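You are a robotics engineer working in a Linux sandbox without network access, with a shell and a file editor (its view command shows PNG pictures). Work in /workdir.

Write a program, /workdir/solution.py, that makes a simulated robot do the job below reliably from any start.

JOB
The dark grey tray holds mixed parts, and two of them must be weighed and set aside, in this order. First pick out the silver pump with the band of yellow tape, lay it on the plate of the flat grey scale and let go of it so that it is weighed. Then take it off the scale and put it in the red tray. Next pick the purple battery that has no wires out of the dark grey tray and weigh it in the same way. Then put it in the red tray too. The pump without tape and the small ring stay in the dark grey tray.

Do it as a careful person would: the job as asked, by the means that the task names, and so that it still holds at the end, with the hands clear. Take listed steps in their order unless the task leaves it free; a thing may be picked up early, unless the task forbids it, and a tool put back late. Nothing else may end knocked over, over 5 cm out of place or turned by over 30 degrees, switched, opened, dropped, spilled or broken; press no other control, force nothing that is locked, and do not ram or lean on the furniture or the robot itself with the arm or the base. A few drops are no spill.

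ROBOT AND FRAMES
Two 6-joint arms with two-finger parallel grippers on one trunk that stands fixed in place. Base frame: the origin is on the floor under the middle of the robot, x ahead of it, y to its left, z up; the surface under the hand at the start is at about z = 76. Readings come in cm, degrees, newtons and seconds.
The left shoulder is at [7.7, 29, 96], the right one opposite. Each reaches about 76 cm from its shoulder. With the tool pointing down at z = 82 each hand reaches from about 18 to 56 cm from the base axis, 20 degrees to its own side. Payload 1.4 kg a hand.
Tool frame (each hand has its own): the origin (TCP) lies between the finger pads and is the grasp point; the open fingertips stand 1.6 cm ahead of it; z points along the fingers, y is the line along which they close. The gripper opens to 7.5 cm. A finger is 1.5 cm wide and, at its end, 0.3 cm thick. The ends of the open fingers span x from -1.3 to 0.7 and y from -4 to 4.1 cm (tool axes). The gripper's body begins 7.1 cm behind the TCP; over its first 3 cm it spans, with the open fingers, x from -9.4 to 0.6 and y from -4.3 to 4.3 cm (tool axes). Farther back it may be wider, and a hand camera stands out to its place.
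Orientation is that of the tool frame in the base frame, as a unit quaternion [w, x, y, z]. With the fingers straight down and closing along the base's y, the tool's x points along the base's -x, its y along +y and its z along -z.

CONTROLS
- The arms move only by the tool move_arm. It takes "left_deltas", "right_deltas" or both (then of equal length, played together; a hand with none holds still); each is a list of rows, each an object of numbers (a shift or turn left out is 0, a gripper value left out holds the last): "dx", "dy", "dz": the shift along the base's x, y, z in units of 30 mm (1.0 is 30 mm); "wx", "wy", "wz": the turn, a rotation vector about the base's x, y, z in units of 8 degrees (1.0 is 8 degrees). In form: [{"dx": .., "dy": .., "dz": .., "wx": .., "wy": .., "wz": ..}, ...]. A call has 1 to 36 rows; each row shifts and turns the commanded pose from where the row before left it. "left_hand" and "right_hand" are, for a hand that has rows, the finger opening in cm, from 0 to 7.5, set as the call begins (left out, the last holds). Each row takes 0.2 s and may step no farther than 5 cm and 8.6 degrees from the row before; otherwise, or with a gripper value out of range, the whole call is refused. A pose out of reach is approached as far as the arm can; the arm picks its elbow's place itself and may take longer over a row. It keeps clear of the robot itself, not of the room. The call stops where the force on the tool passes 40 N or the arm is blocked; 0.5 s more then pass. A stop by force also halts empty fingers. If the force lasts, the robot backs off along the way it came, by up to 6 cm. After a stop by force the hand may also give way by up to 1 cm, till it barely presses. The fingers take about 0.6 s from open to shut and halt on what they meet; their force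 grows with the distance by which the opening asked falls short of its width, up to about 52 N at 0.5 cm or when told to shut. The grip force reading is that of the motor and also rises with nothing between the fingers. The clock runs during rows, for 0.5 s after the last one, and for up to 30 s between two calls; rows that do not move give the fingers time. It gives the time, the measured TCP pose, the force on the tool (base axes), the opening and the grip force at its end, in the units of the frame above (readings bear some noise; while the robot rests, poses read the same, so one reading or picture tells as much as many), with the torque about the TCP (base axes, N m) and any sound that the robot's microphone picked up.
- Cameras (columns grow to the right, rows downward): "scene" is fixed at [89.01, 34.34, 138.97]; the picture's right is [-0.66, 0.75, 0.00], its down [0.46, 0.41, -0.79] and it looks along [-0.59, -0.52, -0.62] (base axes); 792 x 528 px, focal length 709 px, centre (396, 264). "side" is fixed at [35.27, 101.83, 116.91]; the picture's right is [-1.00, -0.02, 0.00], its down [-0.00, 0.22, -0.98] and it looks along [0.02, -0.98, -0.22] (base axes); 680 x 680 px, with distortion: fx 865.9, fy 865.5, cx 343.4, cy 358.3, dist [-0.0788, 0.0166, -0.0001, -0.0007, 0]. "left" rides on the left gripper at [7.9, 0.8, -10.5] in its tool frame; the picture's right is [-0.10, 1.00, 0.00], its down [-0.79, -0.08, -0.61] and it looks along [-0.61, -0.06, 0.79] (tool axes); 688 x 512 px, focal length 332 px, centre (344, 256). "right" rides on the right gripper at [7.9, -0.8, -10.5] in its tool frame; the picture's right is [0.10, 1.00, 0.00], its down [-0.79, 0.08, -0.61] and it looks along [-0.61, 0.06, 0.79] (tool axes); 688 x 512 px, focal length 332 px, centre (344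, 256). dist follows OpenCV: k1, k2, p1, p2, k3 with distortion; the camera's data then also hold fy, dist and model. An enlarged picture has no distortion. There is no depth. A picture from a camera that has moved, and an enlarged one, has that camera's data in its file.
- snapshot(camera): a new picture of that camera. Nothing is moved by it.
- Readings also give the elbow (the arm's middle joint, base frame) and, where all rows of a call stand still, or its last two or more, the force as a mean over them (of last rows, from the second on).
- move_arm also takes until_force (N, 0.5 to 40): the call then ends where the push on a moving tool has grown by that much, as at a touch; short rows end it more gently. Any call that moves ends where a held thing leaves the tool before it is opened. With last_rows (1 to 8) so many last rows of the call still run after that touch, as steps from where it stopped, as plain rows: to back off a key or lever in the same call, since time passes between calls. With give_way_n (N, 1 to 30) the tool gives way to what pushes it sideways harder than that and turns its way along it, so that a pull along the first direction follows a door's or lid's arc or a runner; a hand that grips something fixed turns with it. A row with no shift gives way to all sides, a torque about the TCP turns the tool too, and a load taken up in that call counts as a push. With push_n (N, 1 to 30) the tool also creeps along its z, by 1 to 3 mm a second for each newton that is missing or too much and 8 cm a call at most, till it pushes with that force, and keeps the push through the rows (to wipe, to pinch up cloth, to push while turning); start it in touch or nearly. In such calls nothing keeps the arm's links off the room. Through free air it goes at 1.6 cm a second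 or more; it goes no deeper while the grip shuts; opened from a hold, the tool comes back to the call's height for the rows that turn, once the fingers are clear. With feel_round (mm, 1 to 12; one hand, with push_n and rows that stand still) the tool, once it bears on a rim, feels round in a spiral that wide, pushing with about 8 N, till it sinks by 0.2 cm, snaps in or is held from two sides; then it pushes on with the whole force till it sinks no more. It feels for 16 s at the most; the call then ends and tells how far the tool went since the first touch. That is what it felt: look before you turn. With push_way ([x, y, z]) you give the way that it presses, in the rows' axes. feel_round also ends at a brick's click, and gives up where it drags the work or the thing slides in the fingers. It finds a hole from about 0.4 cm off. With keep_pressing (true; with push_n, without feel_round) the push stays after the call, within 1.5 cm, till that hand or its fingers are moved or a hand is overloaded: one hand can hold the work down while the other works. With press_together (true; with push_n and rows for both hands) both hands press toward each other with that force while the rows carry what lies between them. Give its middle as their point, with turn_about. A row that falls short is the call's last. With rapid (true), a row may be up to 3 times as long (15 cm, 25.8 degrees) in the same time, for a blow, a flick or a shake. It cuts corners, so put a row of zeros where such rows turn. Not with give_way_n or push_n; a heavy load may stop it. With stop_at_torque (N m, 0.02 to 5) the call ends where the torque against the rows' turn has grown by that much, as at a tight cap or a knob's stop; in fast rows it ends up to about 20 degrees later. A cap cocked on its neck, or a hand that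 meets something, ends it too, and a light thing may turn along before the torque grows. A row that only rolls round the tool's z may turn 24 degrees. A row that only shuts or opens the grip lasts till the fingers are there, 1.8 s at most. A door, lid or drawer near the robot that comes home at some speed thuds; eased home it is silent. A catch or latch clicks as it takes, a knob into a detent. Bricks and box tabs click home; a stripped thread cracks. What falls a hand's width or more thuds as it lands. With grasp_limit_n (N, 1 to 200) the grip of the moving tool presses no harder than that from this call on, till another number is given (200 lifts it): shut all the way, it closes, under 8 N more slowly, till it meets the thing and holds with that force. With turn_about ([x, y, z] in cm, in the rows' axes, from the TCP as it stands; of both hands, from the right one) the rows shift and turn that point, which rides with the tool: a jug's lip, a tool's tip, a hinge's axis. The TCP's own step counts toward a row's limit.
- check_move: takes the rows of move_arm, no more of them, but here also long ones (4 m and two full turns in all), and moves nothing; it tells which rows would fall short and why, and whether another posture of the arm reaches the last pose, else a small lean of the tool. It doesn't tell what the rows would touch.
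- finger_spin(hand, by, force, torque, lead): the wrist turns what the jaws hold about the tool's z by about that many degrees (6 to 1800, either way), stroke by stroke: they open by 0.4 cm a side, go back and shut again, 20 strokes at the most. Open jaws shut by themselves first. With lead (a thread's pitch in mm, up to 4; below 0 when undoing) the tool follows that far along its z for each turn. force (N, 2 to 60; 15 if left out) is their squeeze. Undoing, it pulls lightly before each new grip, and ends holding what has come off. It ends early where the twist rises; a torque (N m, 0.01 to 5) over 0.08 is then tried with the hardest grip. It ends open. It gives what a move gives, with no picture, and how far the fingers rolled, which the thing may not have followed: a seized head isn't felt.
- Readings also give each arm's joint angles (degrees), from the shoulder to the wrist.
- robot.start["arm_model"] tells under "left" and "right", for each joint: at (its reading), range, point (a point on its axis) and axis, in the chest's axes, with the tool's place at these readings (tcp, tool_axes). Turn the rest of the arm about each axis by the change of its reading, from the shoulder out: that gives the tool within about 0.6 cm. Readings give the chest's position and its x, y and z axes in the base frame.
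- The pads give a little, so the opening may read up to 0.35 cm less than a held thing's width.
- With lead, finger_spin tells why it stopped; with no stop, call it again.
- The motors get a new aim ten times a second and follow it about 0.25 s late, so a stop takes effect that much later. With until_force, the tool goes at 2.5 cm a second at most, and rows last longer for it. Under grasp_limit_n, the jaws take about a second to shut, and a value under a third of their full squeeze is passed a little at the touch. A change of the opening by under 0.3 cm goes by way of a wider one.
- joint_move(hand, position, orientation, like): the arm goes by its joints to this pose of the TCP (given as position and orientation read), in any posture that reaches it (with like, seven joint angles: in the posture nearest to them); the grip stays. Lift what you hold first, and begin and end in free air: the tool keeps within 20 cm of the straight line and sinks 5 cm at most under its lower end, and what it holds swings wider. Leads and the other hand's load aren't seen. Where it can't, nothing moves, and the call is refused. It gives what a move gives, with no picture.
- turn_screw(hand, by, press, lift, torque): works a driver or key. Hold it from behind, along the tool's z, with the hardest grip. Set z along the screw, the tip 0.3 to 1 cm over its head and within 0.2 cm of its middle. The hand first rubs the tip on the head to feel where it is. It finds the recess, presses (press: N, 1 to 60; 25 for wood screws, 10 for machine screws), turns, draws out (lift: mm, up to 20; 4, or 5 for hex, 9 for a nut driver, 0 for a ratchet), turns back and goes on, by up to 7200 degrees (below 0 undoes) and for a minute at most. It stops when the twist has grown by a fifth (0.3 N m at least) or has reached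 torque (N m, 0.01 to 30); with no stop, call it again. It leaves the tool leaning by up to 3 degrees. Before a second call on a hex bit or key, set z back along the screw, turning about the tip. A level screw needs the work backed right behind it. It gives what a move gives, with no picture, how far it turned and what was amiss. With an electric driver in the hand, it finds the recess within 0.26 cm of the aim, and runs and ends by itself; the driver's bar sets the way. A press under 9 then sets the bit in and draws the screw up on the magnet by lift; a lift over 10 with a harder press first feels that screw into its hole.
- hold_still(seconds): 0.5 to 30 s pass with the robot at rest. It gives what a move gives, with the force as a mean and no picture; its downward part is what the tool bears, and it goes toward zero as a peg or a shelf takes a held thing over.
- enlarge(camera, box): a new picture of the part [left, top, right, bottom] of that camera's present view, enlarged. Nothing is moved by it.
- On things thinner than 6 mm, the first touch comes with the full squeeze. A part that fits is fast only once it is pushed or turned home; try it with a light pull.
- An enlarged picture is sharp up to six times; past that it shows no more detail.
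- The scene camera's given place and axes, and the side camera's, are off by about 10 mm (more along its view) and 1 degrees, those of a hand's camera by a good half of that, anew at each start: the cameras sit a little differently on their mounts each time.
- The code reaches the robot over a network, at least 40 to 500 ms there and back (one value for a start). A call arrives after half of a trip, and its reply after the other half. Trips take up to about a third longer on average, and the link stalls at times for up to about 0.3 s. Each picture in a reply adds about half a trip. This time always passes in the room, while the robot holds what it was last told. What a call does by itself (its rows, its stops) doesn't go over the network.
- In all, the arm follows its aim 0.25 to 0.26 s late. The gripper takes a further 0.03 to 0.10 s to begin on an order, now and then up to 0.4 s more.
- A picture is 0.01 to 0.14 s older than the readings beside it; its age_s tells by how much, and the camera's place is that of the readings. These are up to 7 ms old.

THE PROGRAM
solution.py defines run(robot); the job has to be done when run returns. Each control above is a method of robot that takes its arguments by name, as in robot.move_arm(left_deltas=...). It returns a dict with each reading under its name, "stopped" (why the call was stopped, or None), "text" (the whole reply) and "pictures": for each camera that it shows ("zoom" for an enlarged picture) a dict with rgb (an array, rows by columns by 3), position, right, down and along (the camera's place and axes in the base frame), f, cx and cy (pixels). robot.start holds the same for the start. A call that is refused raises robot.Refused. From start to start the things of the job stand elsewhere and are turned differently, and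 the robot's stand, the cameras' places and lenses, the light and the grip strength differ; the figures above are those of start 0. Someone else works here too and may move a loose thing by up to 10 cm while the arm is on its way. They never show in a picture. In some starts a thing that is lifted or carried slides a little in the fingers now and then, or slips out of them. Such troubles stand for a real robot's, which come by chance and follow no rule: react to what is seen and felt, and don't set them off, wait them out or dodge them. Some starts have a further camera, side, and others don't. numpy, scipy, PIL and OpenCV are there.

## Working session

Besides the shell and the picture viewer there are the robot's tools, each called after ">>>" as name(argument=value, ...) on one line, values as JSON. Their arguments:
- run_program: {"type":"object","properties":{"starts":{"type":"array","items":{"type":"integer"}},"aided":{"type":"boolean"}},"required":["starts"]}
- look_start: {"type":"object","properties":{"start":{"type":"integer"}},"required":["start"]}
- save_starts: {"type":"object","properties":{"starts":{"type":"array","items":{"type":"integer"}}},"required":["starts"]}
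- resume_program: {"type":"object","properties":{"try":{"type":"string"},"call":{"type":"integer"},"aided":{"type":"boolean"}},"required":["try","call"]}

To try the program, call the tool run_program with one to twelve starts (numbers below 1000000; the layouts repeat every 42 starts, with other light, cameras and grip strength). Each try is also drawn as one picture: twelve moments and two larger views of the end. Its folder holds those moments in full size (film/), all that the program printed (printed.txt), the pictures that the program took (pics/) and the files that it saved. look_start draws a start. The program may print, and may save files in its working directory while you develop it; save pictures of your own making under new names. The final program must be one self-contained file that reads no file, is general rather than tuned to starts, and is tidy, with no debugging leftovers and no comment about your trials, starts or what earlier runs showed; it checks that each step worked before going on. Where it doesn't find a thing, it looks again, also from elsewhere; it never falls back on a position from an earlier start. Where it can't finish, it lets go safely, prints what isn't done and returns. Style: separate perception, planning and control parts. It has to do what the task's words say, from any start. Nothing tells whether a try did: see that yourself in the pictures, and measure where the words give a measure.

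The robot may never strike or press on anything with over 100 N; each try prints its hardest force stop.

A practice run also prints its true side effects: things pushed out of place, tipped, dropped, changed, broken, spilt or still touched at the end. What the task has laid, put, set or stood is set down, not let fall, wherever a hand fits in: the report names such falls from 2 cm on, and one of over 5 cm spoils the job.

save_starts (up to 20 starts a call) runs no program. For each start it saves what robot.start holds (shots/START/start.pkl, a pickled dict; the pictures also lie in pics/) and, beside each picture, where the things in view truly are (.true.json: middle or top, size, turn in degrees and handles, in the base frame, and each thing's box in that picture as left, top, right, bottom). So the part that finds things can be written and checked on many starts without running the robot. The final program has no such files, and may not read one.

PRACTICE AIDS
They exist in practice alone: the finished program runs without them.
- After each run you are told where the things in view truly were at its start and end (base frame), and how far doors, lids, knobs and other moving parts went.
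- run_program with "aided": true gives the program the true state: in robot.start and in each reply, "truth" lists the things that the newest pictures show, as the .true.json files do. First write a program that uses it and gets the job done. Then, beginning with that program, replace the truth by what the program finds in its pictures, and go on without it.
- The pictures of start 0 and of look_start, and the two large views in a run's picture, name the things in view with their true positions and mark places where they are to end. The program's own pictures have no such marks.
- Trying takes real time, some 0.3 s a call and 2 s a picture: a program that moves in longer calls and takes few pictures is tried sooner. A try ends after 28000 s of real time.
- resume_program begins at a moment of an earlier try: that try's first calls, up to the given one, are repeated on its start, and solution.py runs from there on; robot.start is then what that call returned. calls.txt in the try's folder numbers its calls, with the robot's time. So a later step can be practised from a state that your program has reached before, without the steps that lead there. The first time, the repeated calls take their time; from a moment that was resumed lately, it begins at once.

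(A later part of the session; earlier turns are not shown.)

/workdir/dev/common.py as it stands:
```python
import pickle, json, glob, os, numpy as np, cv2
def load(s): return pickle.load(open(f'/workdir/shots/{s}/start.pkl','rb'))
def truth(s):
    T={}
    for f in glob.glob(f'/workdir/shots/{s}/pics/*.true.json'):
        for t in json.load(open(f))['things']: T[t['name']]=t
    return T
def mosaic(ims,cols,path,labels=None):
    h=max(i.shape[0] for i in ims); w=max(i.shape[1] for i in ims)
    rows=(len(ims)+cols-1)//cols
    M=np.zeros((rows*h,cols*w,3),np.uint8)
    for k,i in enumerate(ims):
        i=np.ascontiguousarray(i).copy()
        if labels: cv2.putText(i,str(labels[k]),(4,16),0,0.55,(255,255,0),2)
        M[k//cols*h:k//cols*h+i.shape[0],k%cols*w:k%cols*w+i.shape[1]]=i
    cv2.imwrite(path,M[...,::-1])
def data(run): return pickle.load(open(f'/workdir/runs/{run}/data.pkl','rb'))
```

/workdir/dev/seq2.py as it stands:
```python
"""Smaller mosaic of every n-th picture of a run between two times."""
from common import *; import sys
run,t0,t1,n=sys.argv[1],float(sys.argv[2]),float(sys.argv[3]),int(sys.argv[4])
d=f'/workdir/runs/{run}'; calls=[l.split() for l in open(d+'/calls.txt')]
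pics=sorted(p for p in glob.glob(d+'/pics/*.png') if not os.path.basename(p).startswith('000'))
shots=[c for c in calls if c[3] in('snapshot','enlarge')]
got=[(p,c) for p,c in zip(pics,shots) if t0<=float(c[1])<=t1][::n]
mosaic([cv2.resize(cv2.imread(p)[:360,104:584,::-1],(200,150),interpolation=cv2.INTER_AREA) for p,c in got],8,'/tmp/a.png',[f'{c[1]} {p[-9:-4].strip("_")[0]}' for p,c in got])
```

View /tmp/a1.png

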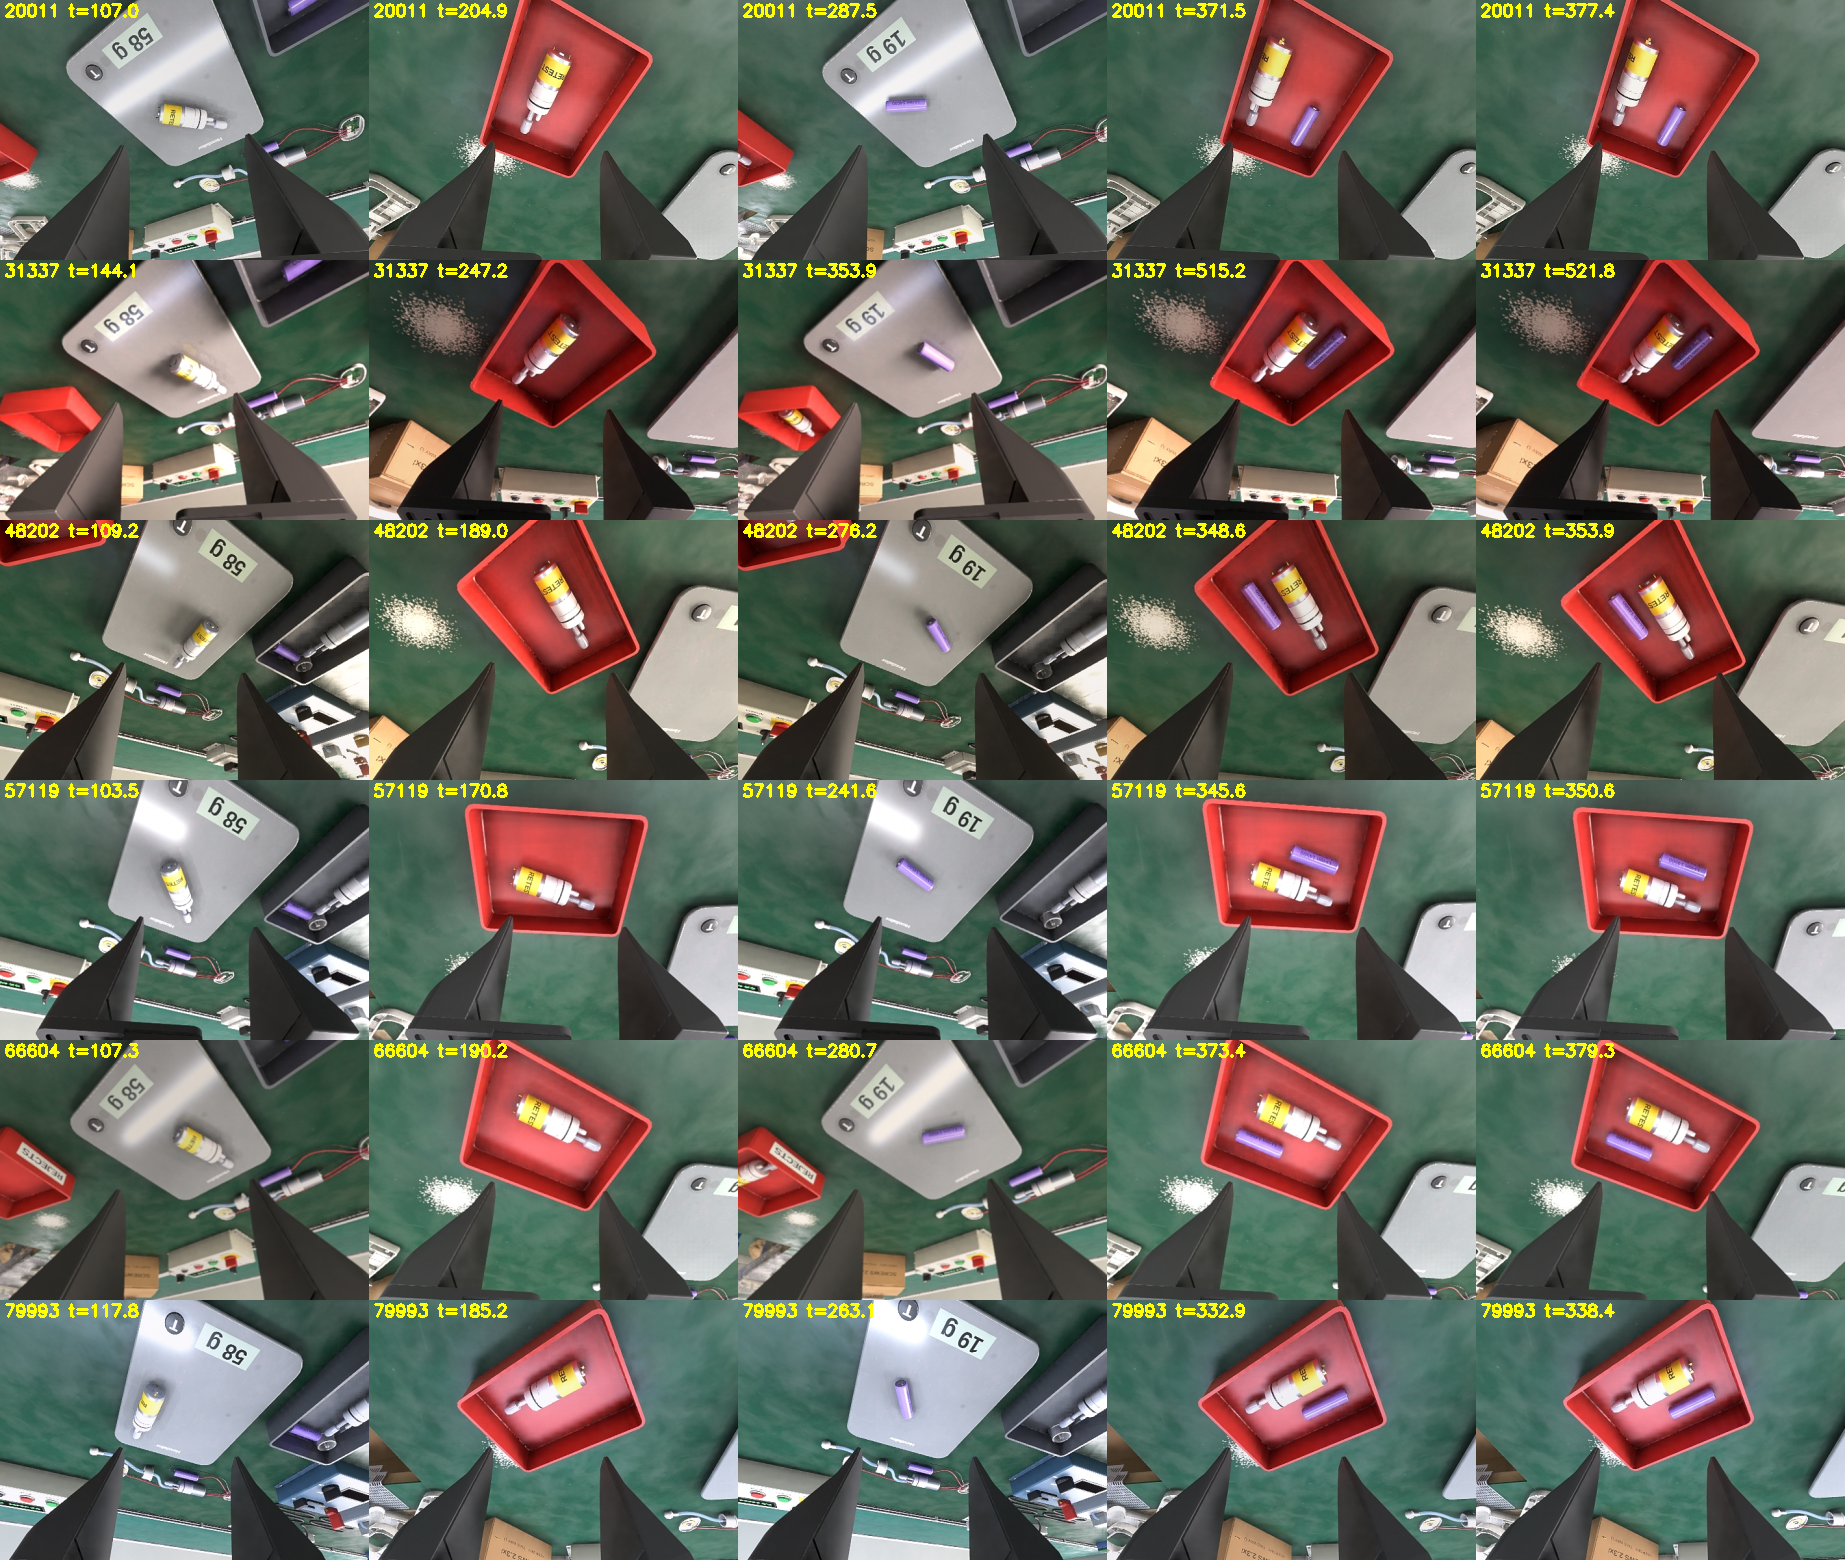

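View /tmp/a2.png

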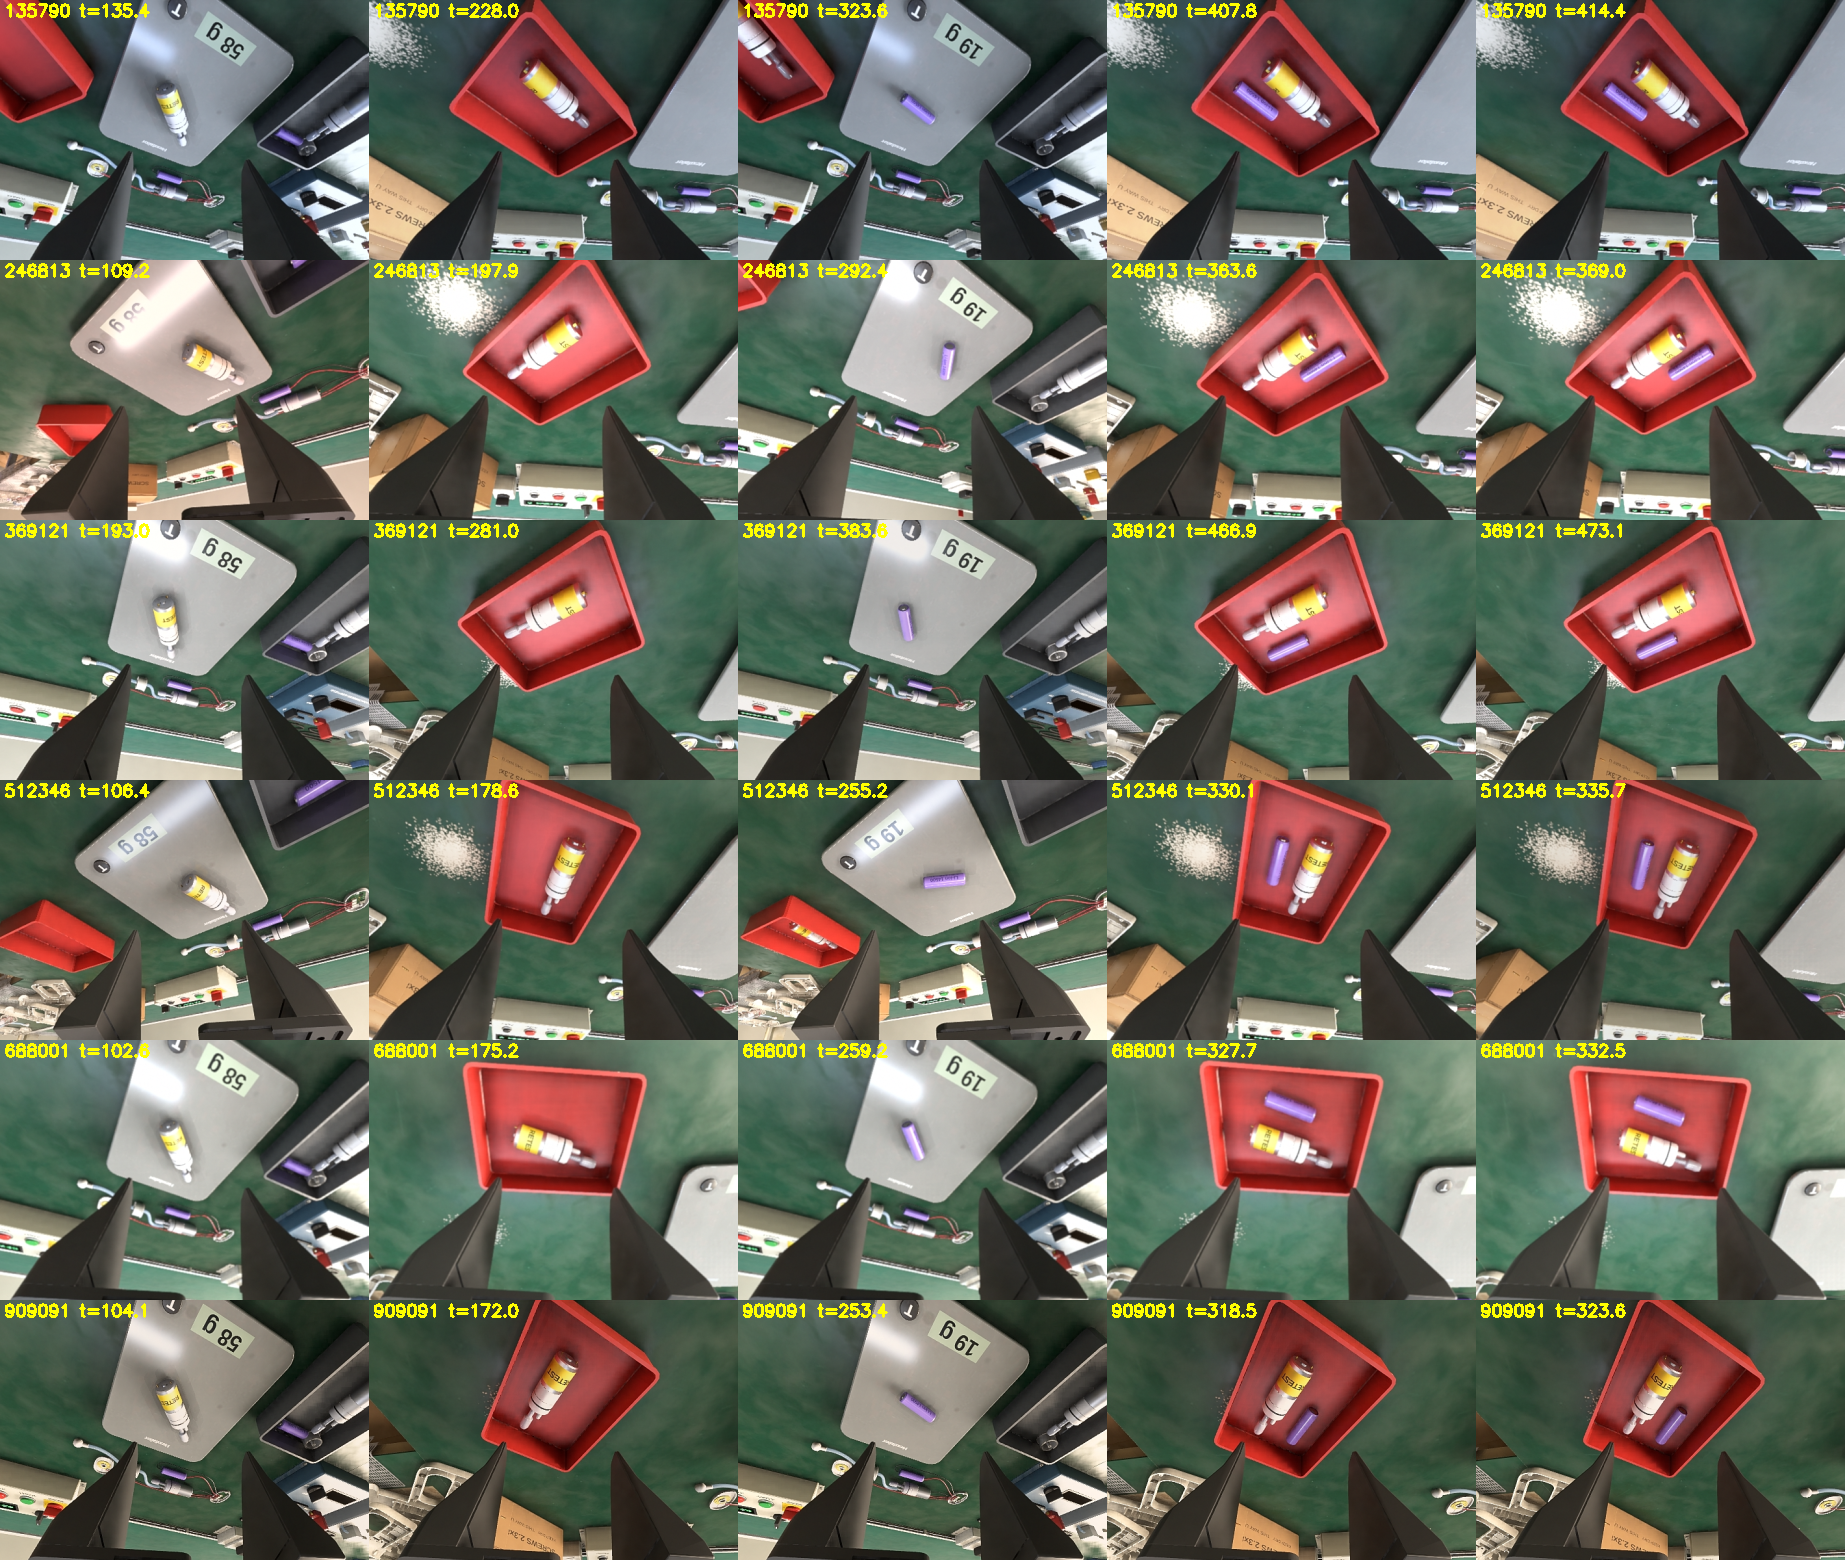

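View /tmp/b1.png

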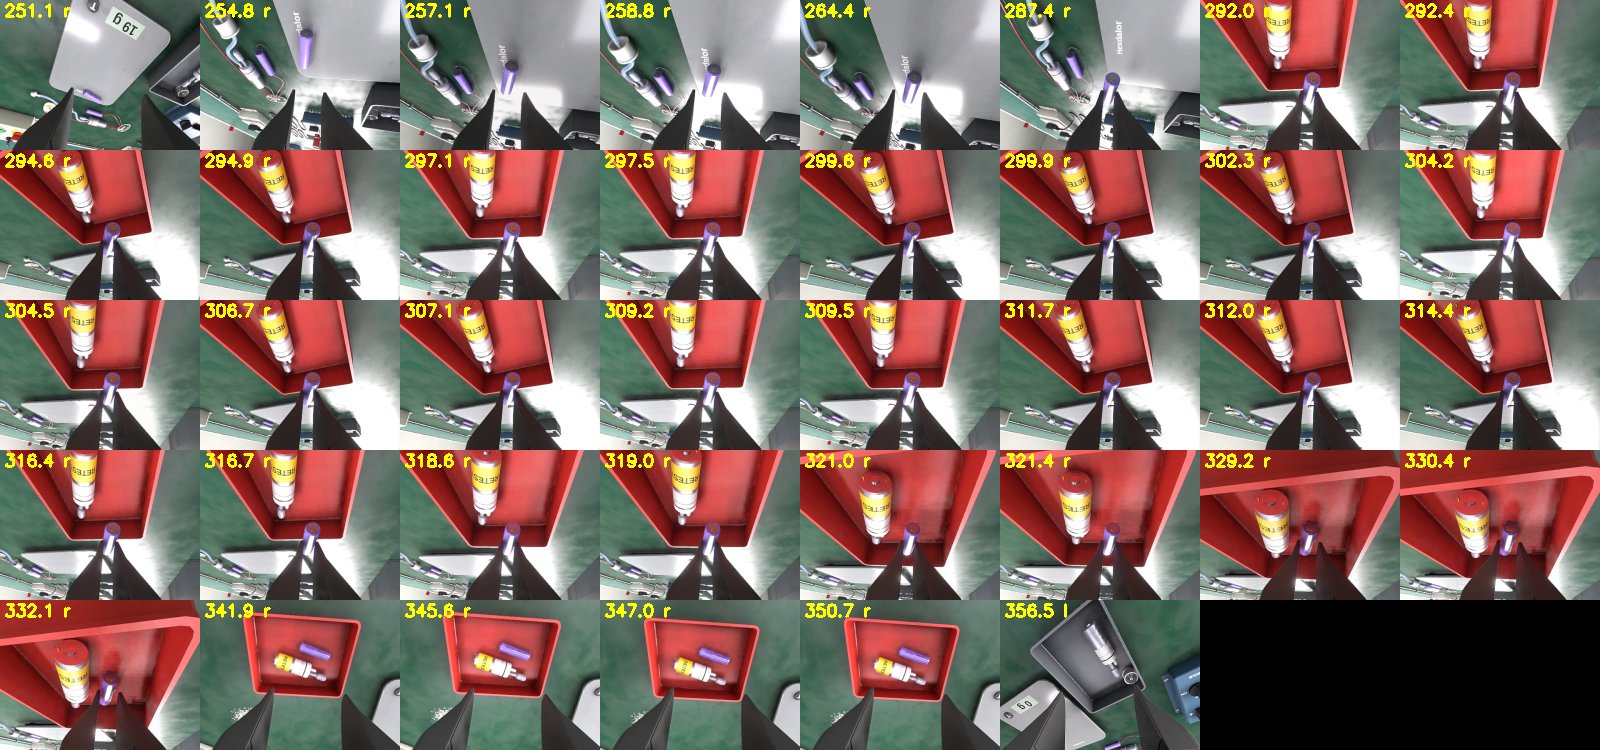

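```bash
cd /workdir/dev; ls; grep -n "ATTEMPTS\|MOST_SLIDE" ../solution.py; grep -n "def " ../solution.py | sed -n 40,110p; sed -n '/def detect_part/,/def sweep/p' ../solution.py | head -220
```

```text
aud.py
base0.py
bp.py
bpv.py
bt.py
build.py
bz.py
cb.py
cb2.py
cb3.py
cb4.py
cc.py
cl.py
cm.py
common.py
dp.py
dr.py
e1.py
e2.py
e3.py
e4.py
e5.py
e6.py
e7.py
ed.py
ex1.py
ex2.py
fing.log
fing.py
fr.py
fx.py
fx2.py
fx3.py
fx4.py
fx5.py
fx6.py
gp.py
jm.py
jm2.py
mkres.py
ns.py
nz.py
ov.py
p0.py
p1.py
pb.py
rel.py
rl.py
rl2.py
rl3.py
rl4.py
rl5.py
rl6.py
rp.py
sb.py
seg.sh
seq.py
seq2.py
sk.py
sl.py
sol.py
sol_old.py
sv.py
t1.py
t2.py
t3.py
t4.py
t5.py
t6.py
t7.py
t8.py
tl.sh
tt.py
un.py
wg.py
x.py
yt.py
yt2.py
yt3.py
zv.py
1212:MOST_SLIDE = 12.0
1214:ATTEMPTS = 10
1520:        for _ in range(ATTEMPTS):
1628:            elif apart(hand.hold, planned)[1] < MOST_SLIDE and not any(
1652:            if apart(hand.hold, planned)[1] > MOST_SLIDE:
1714:        for _ in range(ATTEMPTS + int(180 / pump.flat)):
276:    def axis_points(self):
279:    def grip_half(self, hold):
283:    def distance(self, points):
297:    def __init__(self):
300:    def probes(self):
306:def finger_outline(opening):
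316:def gripper_lumps(opening):
325:def finger_skin(side):
352:    def __init__(self, shot, gains=(1, 1, 1)):
368:    def masked(self, hidden):
375:    def balanced(self):
380:    def edge_distance(self):
392:    def colours(self):
412:    def pixels(self, points):
416:    def on_level(self, camera, pixels, z):
421:    def index(self, pixels):
428:    def cover(self, placing, lumps, margin):
436:    def draw(self, placing, outline):
442:    def nearness(self, placing, outline, reach):
450:    def tint(self, placing, probes, unseen=0.5):
459:    def edge_offsets(self, here, normal, reach):
476:def agreement(views, changes, reach):
485:def fit(views, spread, rounds=9, crowd=400):
494:    def slopes(view, change):
499:    def rate(changes, reach):
502:    def polish(change):
533:def best_score(candidate):
537:def towards(places, eye):
544:def lying(change):
552:    def __init__(self, tool, picture):
558:    def _white_balance(self, picture):
565:    def read_tool(self, picture):
568:    def camera(self, picture):
571:    def calibrate(self, pictures):
573:        def placing(change):
581:    def past_gripper(self, picture, opening):
586:    def _fit_fixture(self, picture, fixture, guess, looseness):
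594:        def placing(change):
603:    def _accept(self, picture, fixture, guess, result):
608:    def track(self, picture, fixture):
617:    def detect(self, picture, fixture, strict=False):
635:    def _scan(self, picture, fixture):
658:    def _button_contrast(self, picture, scale):
673:    def _part_view(picture, camera, part, place):
680:    def _patches(picture, part):
688:    def _within(self, picture, holder, fixtures):
698:    def track_part(self, picture, part, fixtures, sure_of_height=True, may_be_hidden=False):
713:    def _best_place(self, picture, part, places, doubts=0.0):
717:        def refine(guess, spread, handicap=0.0):
728:    def sweep(self, picture, part, tray, others):
744:    def box_round(self, picture, part):
751:    def roll_scores(self, picture, pump):
765:    def detect_part(self, picture, part, holders):
787:    def _overlap(part, places, holders):
793:    def _shows(self, picture, pixel, holder):
800:    def _may_be_wired(self, picture, part, place, holders):
813:    def held_part(self, picture, part, hold, holder):
822:    def is_still(self, pictures, part, hold):
827:    def clutter(self, picture, part):
864:    def __init__(self, model, chest):
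883:    def _angles(self, tools):
900:    def joints(self, tools):
903:    def tools(self, joints):
910:    def strain(self, tools):
916:    def drawn_in(self, tools):
923:    def taut(self, command, reading, step):
931:    def raised(self, command, height):
937:    def path(self, start, end, level, stride):
952:def pinch(clearance, enough):
957:def touch(clearance, enough):
962:def body_cost(tools):
    def detect_part(self, picture, part, holders):
        """All sightings of a part in the picture, the best first."""
        camera, sightings = self.camera(picture), []
        for pixel, area in self._patches(picture, part):
            holder = next(each for each in holders if self._shows(picture, pixel, each))
            height = BENCH_Z + holder.floor + part.radius
            spot = picture.on_level(camera, pixel[None], height + 0.3 * part.radius)[0]
            whole = 2 * part.radius * np.ptp(part.coloured) * (picture.focal / norm(spot - camera[:3, 3])) ** 2
            if not 0.08 * whole < area < 3 * whole or norm(spot - camera[:3, 3]) > 60 or any(
                    norm(each.point - spot[:2]) < 2.6 for each in sightings):
                continue
            offsets = np.linspace(-1, 1, 7)
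            dx, dy, yaw = grid(offsets, offsets, np.arange(0, 360 if part.nozzle else 180, 10)).T
            places = flat_pose(spot[0] + dx, spot[1] + dy, height, yaw) @ flat_pose(-np.mean(part.coloured), 0, 0, 0)
            doubts = 0.3 * self._overlap(part, places, holders) if holder is Bench else 0.0
            result, place = self._best_place(self._within(picture, holder, holders), part, places, doubts)
            if result.support > 0.45 and result.tint > 0.68 and result.shown > 0.4 and not (
                    holder is Bench and not part.nozzle and self._may_be_wired(picture, part, place, holders)):
                sightings.append(Sighting(holder, inv(holder.place) @ place, place[:2, 3], result.score))
        return sorted(sightings, key=lambda each: -each.score)

    @staticmethod
    def _overlap(part, places, holders):
        """How far a part at each of these places on the bench would reach into a tray or the scale (0 to 1)."""
        room = [each.distance(apply(inv(each.place) @ places, part.axis_points()), False).min(1)
                for each in holders if each is not Bench]
        return 1 - ramp(np.min(room, 0) / part.radius, 0, 0.7)

    def _shows(self, picture, pixel, holder):
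        """Whether the pixel looks into this tray, or onto this scale or bench."""
        if holder is Bench:
            return True
        spot = picture.on_level(self.camera(picture), pixel[None], BENCH_Z + max(holder.height, holder.floor + 0.8))
        return bool((np.abs(apply(inv(holder.place), spot)[0, :2]) < holder.half).all())

    def _may_be_wired(self, picture, part, place, holders):
        """Whether a red lead starts at one of the part's ends, or the gripper hides an end."""
        camera = self.camera(picture)
        r, g, b = picture.balanced()
        lead = r - np.maximum(g, b) > 0.12 * r + 6
        for tray in holders:
            if isinstance(tray, Tray):
                box = np.vstack([tray.ring(0.7, z)[:, :3] for z in (0, tray.height)])
                lead &= ~picture.cover(inv(camera) @ tray.place, [box], 2)
        ends = [part.skin([side * part.half, side * (part.half + 2)], np.arange(0, 360, 45), 0.2) for side in (1, -1)]
        doubtful = (lead | picture.hidden) & picture.cover(inv(camera) @ place, ends, 1)
        return doubtful.sum() > 0.04 * (picture.focal / norm(place[:3, 3] - camera[:3, 3])) ** 2

    def held_part(self, picture, part, hold, holder):
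        """The tool's pose in the frame of the part that it holds; unchanged if the part can't be made out."""
        place = inv(hold)
        view = self._part_view(self._within(picture, holder, [holder]), self.mount, part, place)
        near, far = fit([view], [0.5, 0.06, 0.25, 1, 5]), fit([view], [1.2, 0.06, 0.6, 1, 16])
        result = far if far.score > near.score + 0.08 else near
        is_made_out = min(near.shown, result.shown) > 0.8 and result.support > 0.5 and result.tint > 0.5
        return inv(place @ lying(result.change)) if is_made_out else hold

    def is_still(self, pictures, part, hold):
        """Whether a part between the fingers looks the same in all the pictures, whatever their exposure."""
        region = pictures[0].cover(inv(hold @ self.mount), part.lumps(), 8)
        return np.corrcoef([picture.smooth[region].ravel() for picture in pictures]).min() > 0.95

    def clutter(self, picture, part):
        """Points that cover whatever else lies round a part, in its holder's frame."""
        camera, holder = self.camera(picture), part.holder
        free = picture.hidden | picture.cover(inv(camera) @ part.place, part.lumps(), 5)
        for z in (holder.floor, holder.height) if isinstance(holder, Tray) else ():
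            free |= ~picture.cover(inv(camera) @ holder.place, [holder.ring(-holder.wall - 0.35, z)[:, :3]], 0)
        edges = picture.edges & (picture.contrast > 5 * picture.faint) & ~free
        pixels_per_cm = picture.focal / norm(part.place[:3, 3] - camera[:3, 3])
        disc = cv2.getStructuringElement(cv2.MORPH_ELLIPSE, (int(1.8 * pixels_per_cm) | 1,) * 2)
        _, blobs, stats, _ = cv2.connectedComponentsWithStats(cv2.morphologyEx(np.uint8(edges), cv2.MORPH_CLOSE, disc))
        rows, columns = np.nonzero((blobs > 0) & (stats[blobs, cv2.CC_STAT_AREA] > 0.5 * pixels_per_cm ** 2) & ~free)
        points = picture.on_level(camera, np.c_[columns, rows], BENCH_Z + holder.floor + 1.2)
        points = apply(inv(holder.place), points[norm(points - part.place[:3, 3], axis=1) < 8])
        return points[:0 if isinstance(holder, Scale) else None, :2]


# ======================================================================================================
# Planning
# ======================================================================================================

DOWN = pose(np.diag([-1.0, 1.0, -1.0]))
BEAM_FRONT, BEAM_TOP = 16.5, 89.5
STRAIGHTEST_ELBOW = 24.0
# How far each joint trails its command, where that is regular enough to be made up for.
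JOINT_PLAY = np.array([0.15, 0.72, 0.0, 0.0, 0.2, 0.2])
JOINT_SAG = np.array([0.0, 0.1, 0.0, 0.0, 0.0, 0.0])
FINGER_GAPS, TURNING_GAPS = (0.12, 0.27, 0.42, 0.57, 0.75), (0.12, 0.3, 0.5)
YAWS = np.arange(0, 360, 90)
PITCHES, TURNING_PITCHES = np.arange(0, 36, 5), np.arange(-15, 36, 5)
EASY_LEAN, TURNING_LEAN = 15.0, 25.0

Grasp = namedtuple('Grasp', 'hand hold approach opening')


class Arm:
    """The kinematics of one arm: a turning base, three pitch joints and a two-joint wrist."""

    def __init__(self, model, chest):
        moving = [k for k, (low, high) in enumerate(model['range']) if high > low]
        self.low, self.high = np.array(model['range'])[moving].T
        self.low[2] = STRAIGHTEST_ELBOW
        self.rest = np.array(model['at'])[moving]
        self.points = points = apply(chest, np.array(model['point'])[moving])
        self.axes = axes = unit(np.array(model['axis'])[moving] @ chest[:3, :3].T)
        self.rest_tool = tool = chest @ pose(np.transpose(model['tool_axes']), model['tcp'])
        wrist = points[5] + axes[5] * ((points[4] - points[5]) @ axes[5])
        self.base, self.wrist_in_tool = points[0], apply(inv(tool), wrist[None])[0]
        outward = unit((wrist - self.base) * [1, 1, 0])
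        across, plane = np.cross(UP, outward), outward + 1j * UP
        hinge = np.cross(tool[:3, 2], across)
        chain = (np.vstack([points[1:4], wrist]) - self.base) @ plane
        self.shoulder, self.links = chain[0], np.diff(chain)
        self.hand_link = self.links[2] / (hinge @ plane)
        self.signs = np.sign([axes[0, 2], *(axes[1:4] @ -across), axes[4] @ hinge, axes[5] @ tool[:3, 2]])
        self.rest_angles = self._angles(tool)

    def _angles(self, tools):
        """Angles between the links. Places in the arm's upright plane are complex numbers."""
        wrist = tools[..., :3, :3] @ self.wrist_in_tool + tools[..., :3, 3] - self.base
        outward = unit(wrist * [1, 1, 0])
        across, plane = np.cross(UP, outward), outward + 1j * UP
        hinge = unit(np.cross(tools[..., :3, 2], across))
        hand = self.hand_link * (hinge * plane).sum(-1)
        span = (wrist * plane).sum(-1) - hand - self.shoulder
        upper, fore, length = abs(self.links[0]), abs(self.links[1]), abs(span)
        cosine = (upper ** 2 + length ** 2 - fore ** 2) / (2 * upper * length)
        upper_way = np.angle(span) + np.arccos(np.clip(cosine, -1, 1))
        fore_way = np.angle(span - upper * np.exp(1j * upper_way))
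        return np.degrees(np.stack([
            np.arctan2(outward[..., 1], outward[..., 0]), upper_way, fore_way - upper_way, np.angle(hand) - fore_way,
            np.arcsin(np.clip((tools[..., :3, 2] * across).sum(-1), -1, 1)),
            np.arctan2((tools[..., :3, 1] * hinge).sum(-1), -(tools[..., :3, 0] * hinge).sum(-1))], -1))

    def joints(self, tools):
        return self.rest + self.signs * (self._angles(tools) - self.rest_angles)

    def tools(self, joints):
        result = self.rest_tool
        for k in reversed(range(len(self.axes))):
            about = pose(turn(np.multiply.outer(joints[..., k] - self.rest[k], self.axes[k])), self.points[k])
            result = about @ pose(position=-self.points[k]) @ result
        return result

    def strain(self, tools):
        """A cost that is 0 well within reach and infinite out of it."""
        joints = self.joints(tools)
        margin = np.minimum(joints - self.low, self.high - joints)
        return np.where(margin.min(-1) < 8, np.inf, (ramp(-margin, -28, -8) ** 2).sum(-1))

    def drawn_in(self, tools):
        """The poses, moved towards the base wherever they would stretch the arm too far."""
        for _ in range(12):
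            far = self.joints(tools)[:, 2:3] < STRAIGHTEST_ELBOW
            tools = shifted(tools, 0.25 * far * unit((self.base - tools[:, :3, 3]) * [1, 1, 0]))
        return tools

    def taut(self, command, reading, step):
        """The command that takes up the joints' play for a step from the reading, without moving the tool yet."""
        commanded, here, there = self.joints(np.stack([command, reading, corrected(reading, step)]))
        way = np.sign(there - here)
        play = np.maximum(way * (here + way * JOINT_PLAY - JOINT_SAG - commanded), 0)
        taken_up = way * np.minimum(play, 2 * JOINT_PLAY) * ramp(np.abs(there - here), 0.04, 0.2)
        return corrected(command, difference(self.tools(commanded + taken_up), self.tools(commanded)))

    def raised(self, command, height):
        """The command raised by the shoulder alone, so that no other joint makes the tool dip first."""
        joints = self.joints(command)
        change = difference(self.tools(joints + np.eye(6)[1]), self.tools(joints))
        return corrected(command, change * height / change[2])

    def path(self, start, end, level, stride):
        """Poses from start to end along a straight line of the joints, arching up to the given level."""
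        ends = np.clip(self.joints(np.stack([start, end])), self.low, self.high)
        share = np.linspace(0, 1, 200)[:, None]
        line = self.tools(ends[0] + share * (ends[1] - ends[0]))
        line = corrected(line, (1 - share) * difference(start, line[0]) + share * difference(end, line[-1]))
        run = np.r_[0, np.cumsum(norm(np.diff(line[:, :2, 3], axis=0), axis=1))]
        arch = np.minimum(start[2, 3] + 2 * run, end[2, 3] + 2 * (run[-1] - run))
        line[:, 2, 3] = np.maximum(np.linspace(start[2, 3], end[2, 3], len(line)), np.minimum(arch, level))
        steps = difference(line[1:], line[:-1])
        effort = np.r_[0, np.cumsum(np.maximum(norm(steps[:, :3], axis=1), norm(steps[:, 3:], axis=1) / 2.2))]
        count = int(effort[-1] / stride) + 1
        return [*line[np.searchsorted(effort, effort[-1] * np.arange(1, count) / count)], end]


def pinch(clearance, enough):
    """A cost that grows as a clearance shrinks."""
    return 2.5 * np.maximum(enough - clearance, 0) ** 2


def touch(clearance, enough):
    """As `pinch`, with more where something would be touched."""
    return pinch(clearance, enough) + 3 * ramp(-clearance, -0.25, 0)


def body_cost(tools):
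    """The cost of the camera or the gripper's body coming near the bench or the robot's own beam."""
    camera = apply(tools, CAMERA_IN_TOOL)[..., 0, :]
    body = apply(tools, grid([0.6, -9.4], [-5, 5], [-6]))
    lowest = np.minimum(camera[..., 2] - CAMERA_RADIUS, body[..., 2].min(-1)) - BENCH_Z
    off_beam = signed_distance(camera[..., 0] - BEAM_FRONT, camera[..., 2] - BEAM_TOP) - CAMERA_RADIUS
    return np.where((off_beam < 1) | (lowest < 3), np.inf, 0.1 * pinch(lowest, 6) + 0.1 * pinch(off_beam, 4))


def miss_cost(tools, misses):
    """The cost of coming near tool poses that were tried in vain."""
    return sum(np.exp(-((difference(tools, miss) / [2, 2, 2, 30, 30, 30]) ** 2).sum(-1)) for miss in misses)


def clutter_distance(points, holder, clutter):
    """How near the low ones among some points come to the clutter in or on a holder, seen from above."""
    if not len(clutter):
        return 3.0
    local = apply(inv(holder.place), points)
    is_low, near = local[..., 2] < holder.floor + 2.6, np.full(local.shape[:-1], 3.0)
    near[is_low] = cKDTree(np.unique(clutter.round(1), axis=0)).query(local[is_low, :2], distance_upper_bound=3)[0]
    return np.minimum(near.min(-1), 3)
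```

```bash
cd /workdir/dev; python3 seq2.py 054_start20011 335 378 1; cp /tmp/a.png /tmp/b1.png; python3 seq2.py 054_start31337 365 440 1; cp /tmp/a.png /tmp/b2.png;  python3 seq2.py 054_start369121 60 135 1; cp /tmp/a.png /tmp/b3.png; python3 -c "
import cv2,numpy as np
a=[cv2.imread(f'/tmp/b{i}.png') for i in (1,2,3)]
cv2.imwrite('/tmp/b.png',np.vstack(a))"
```

```text
(no output)
```

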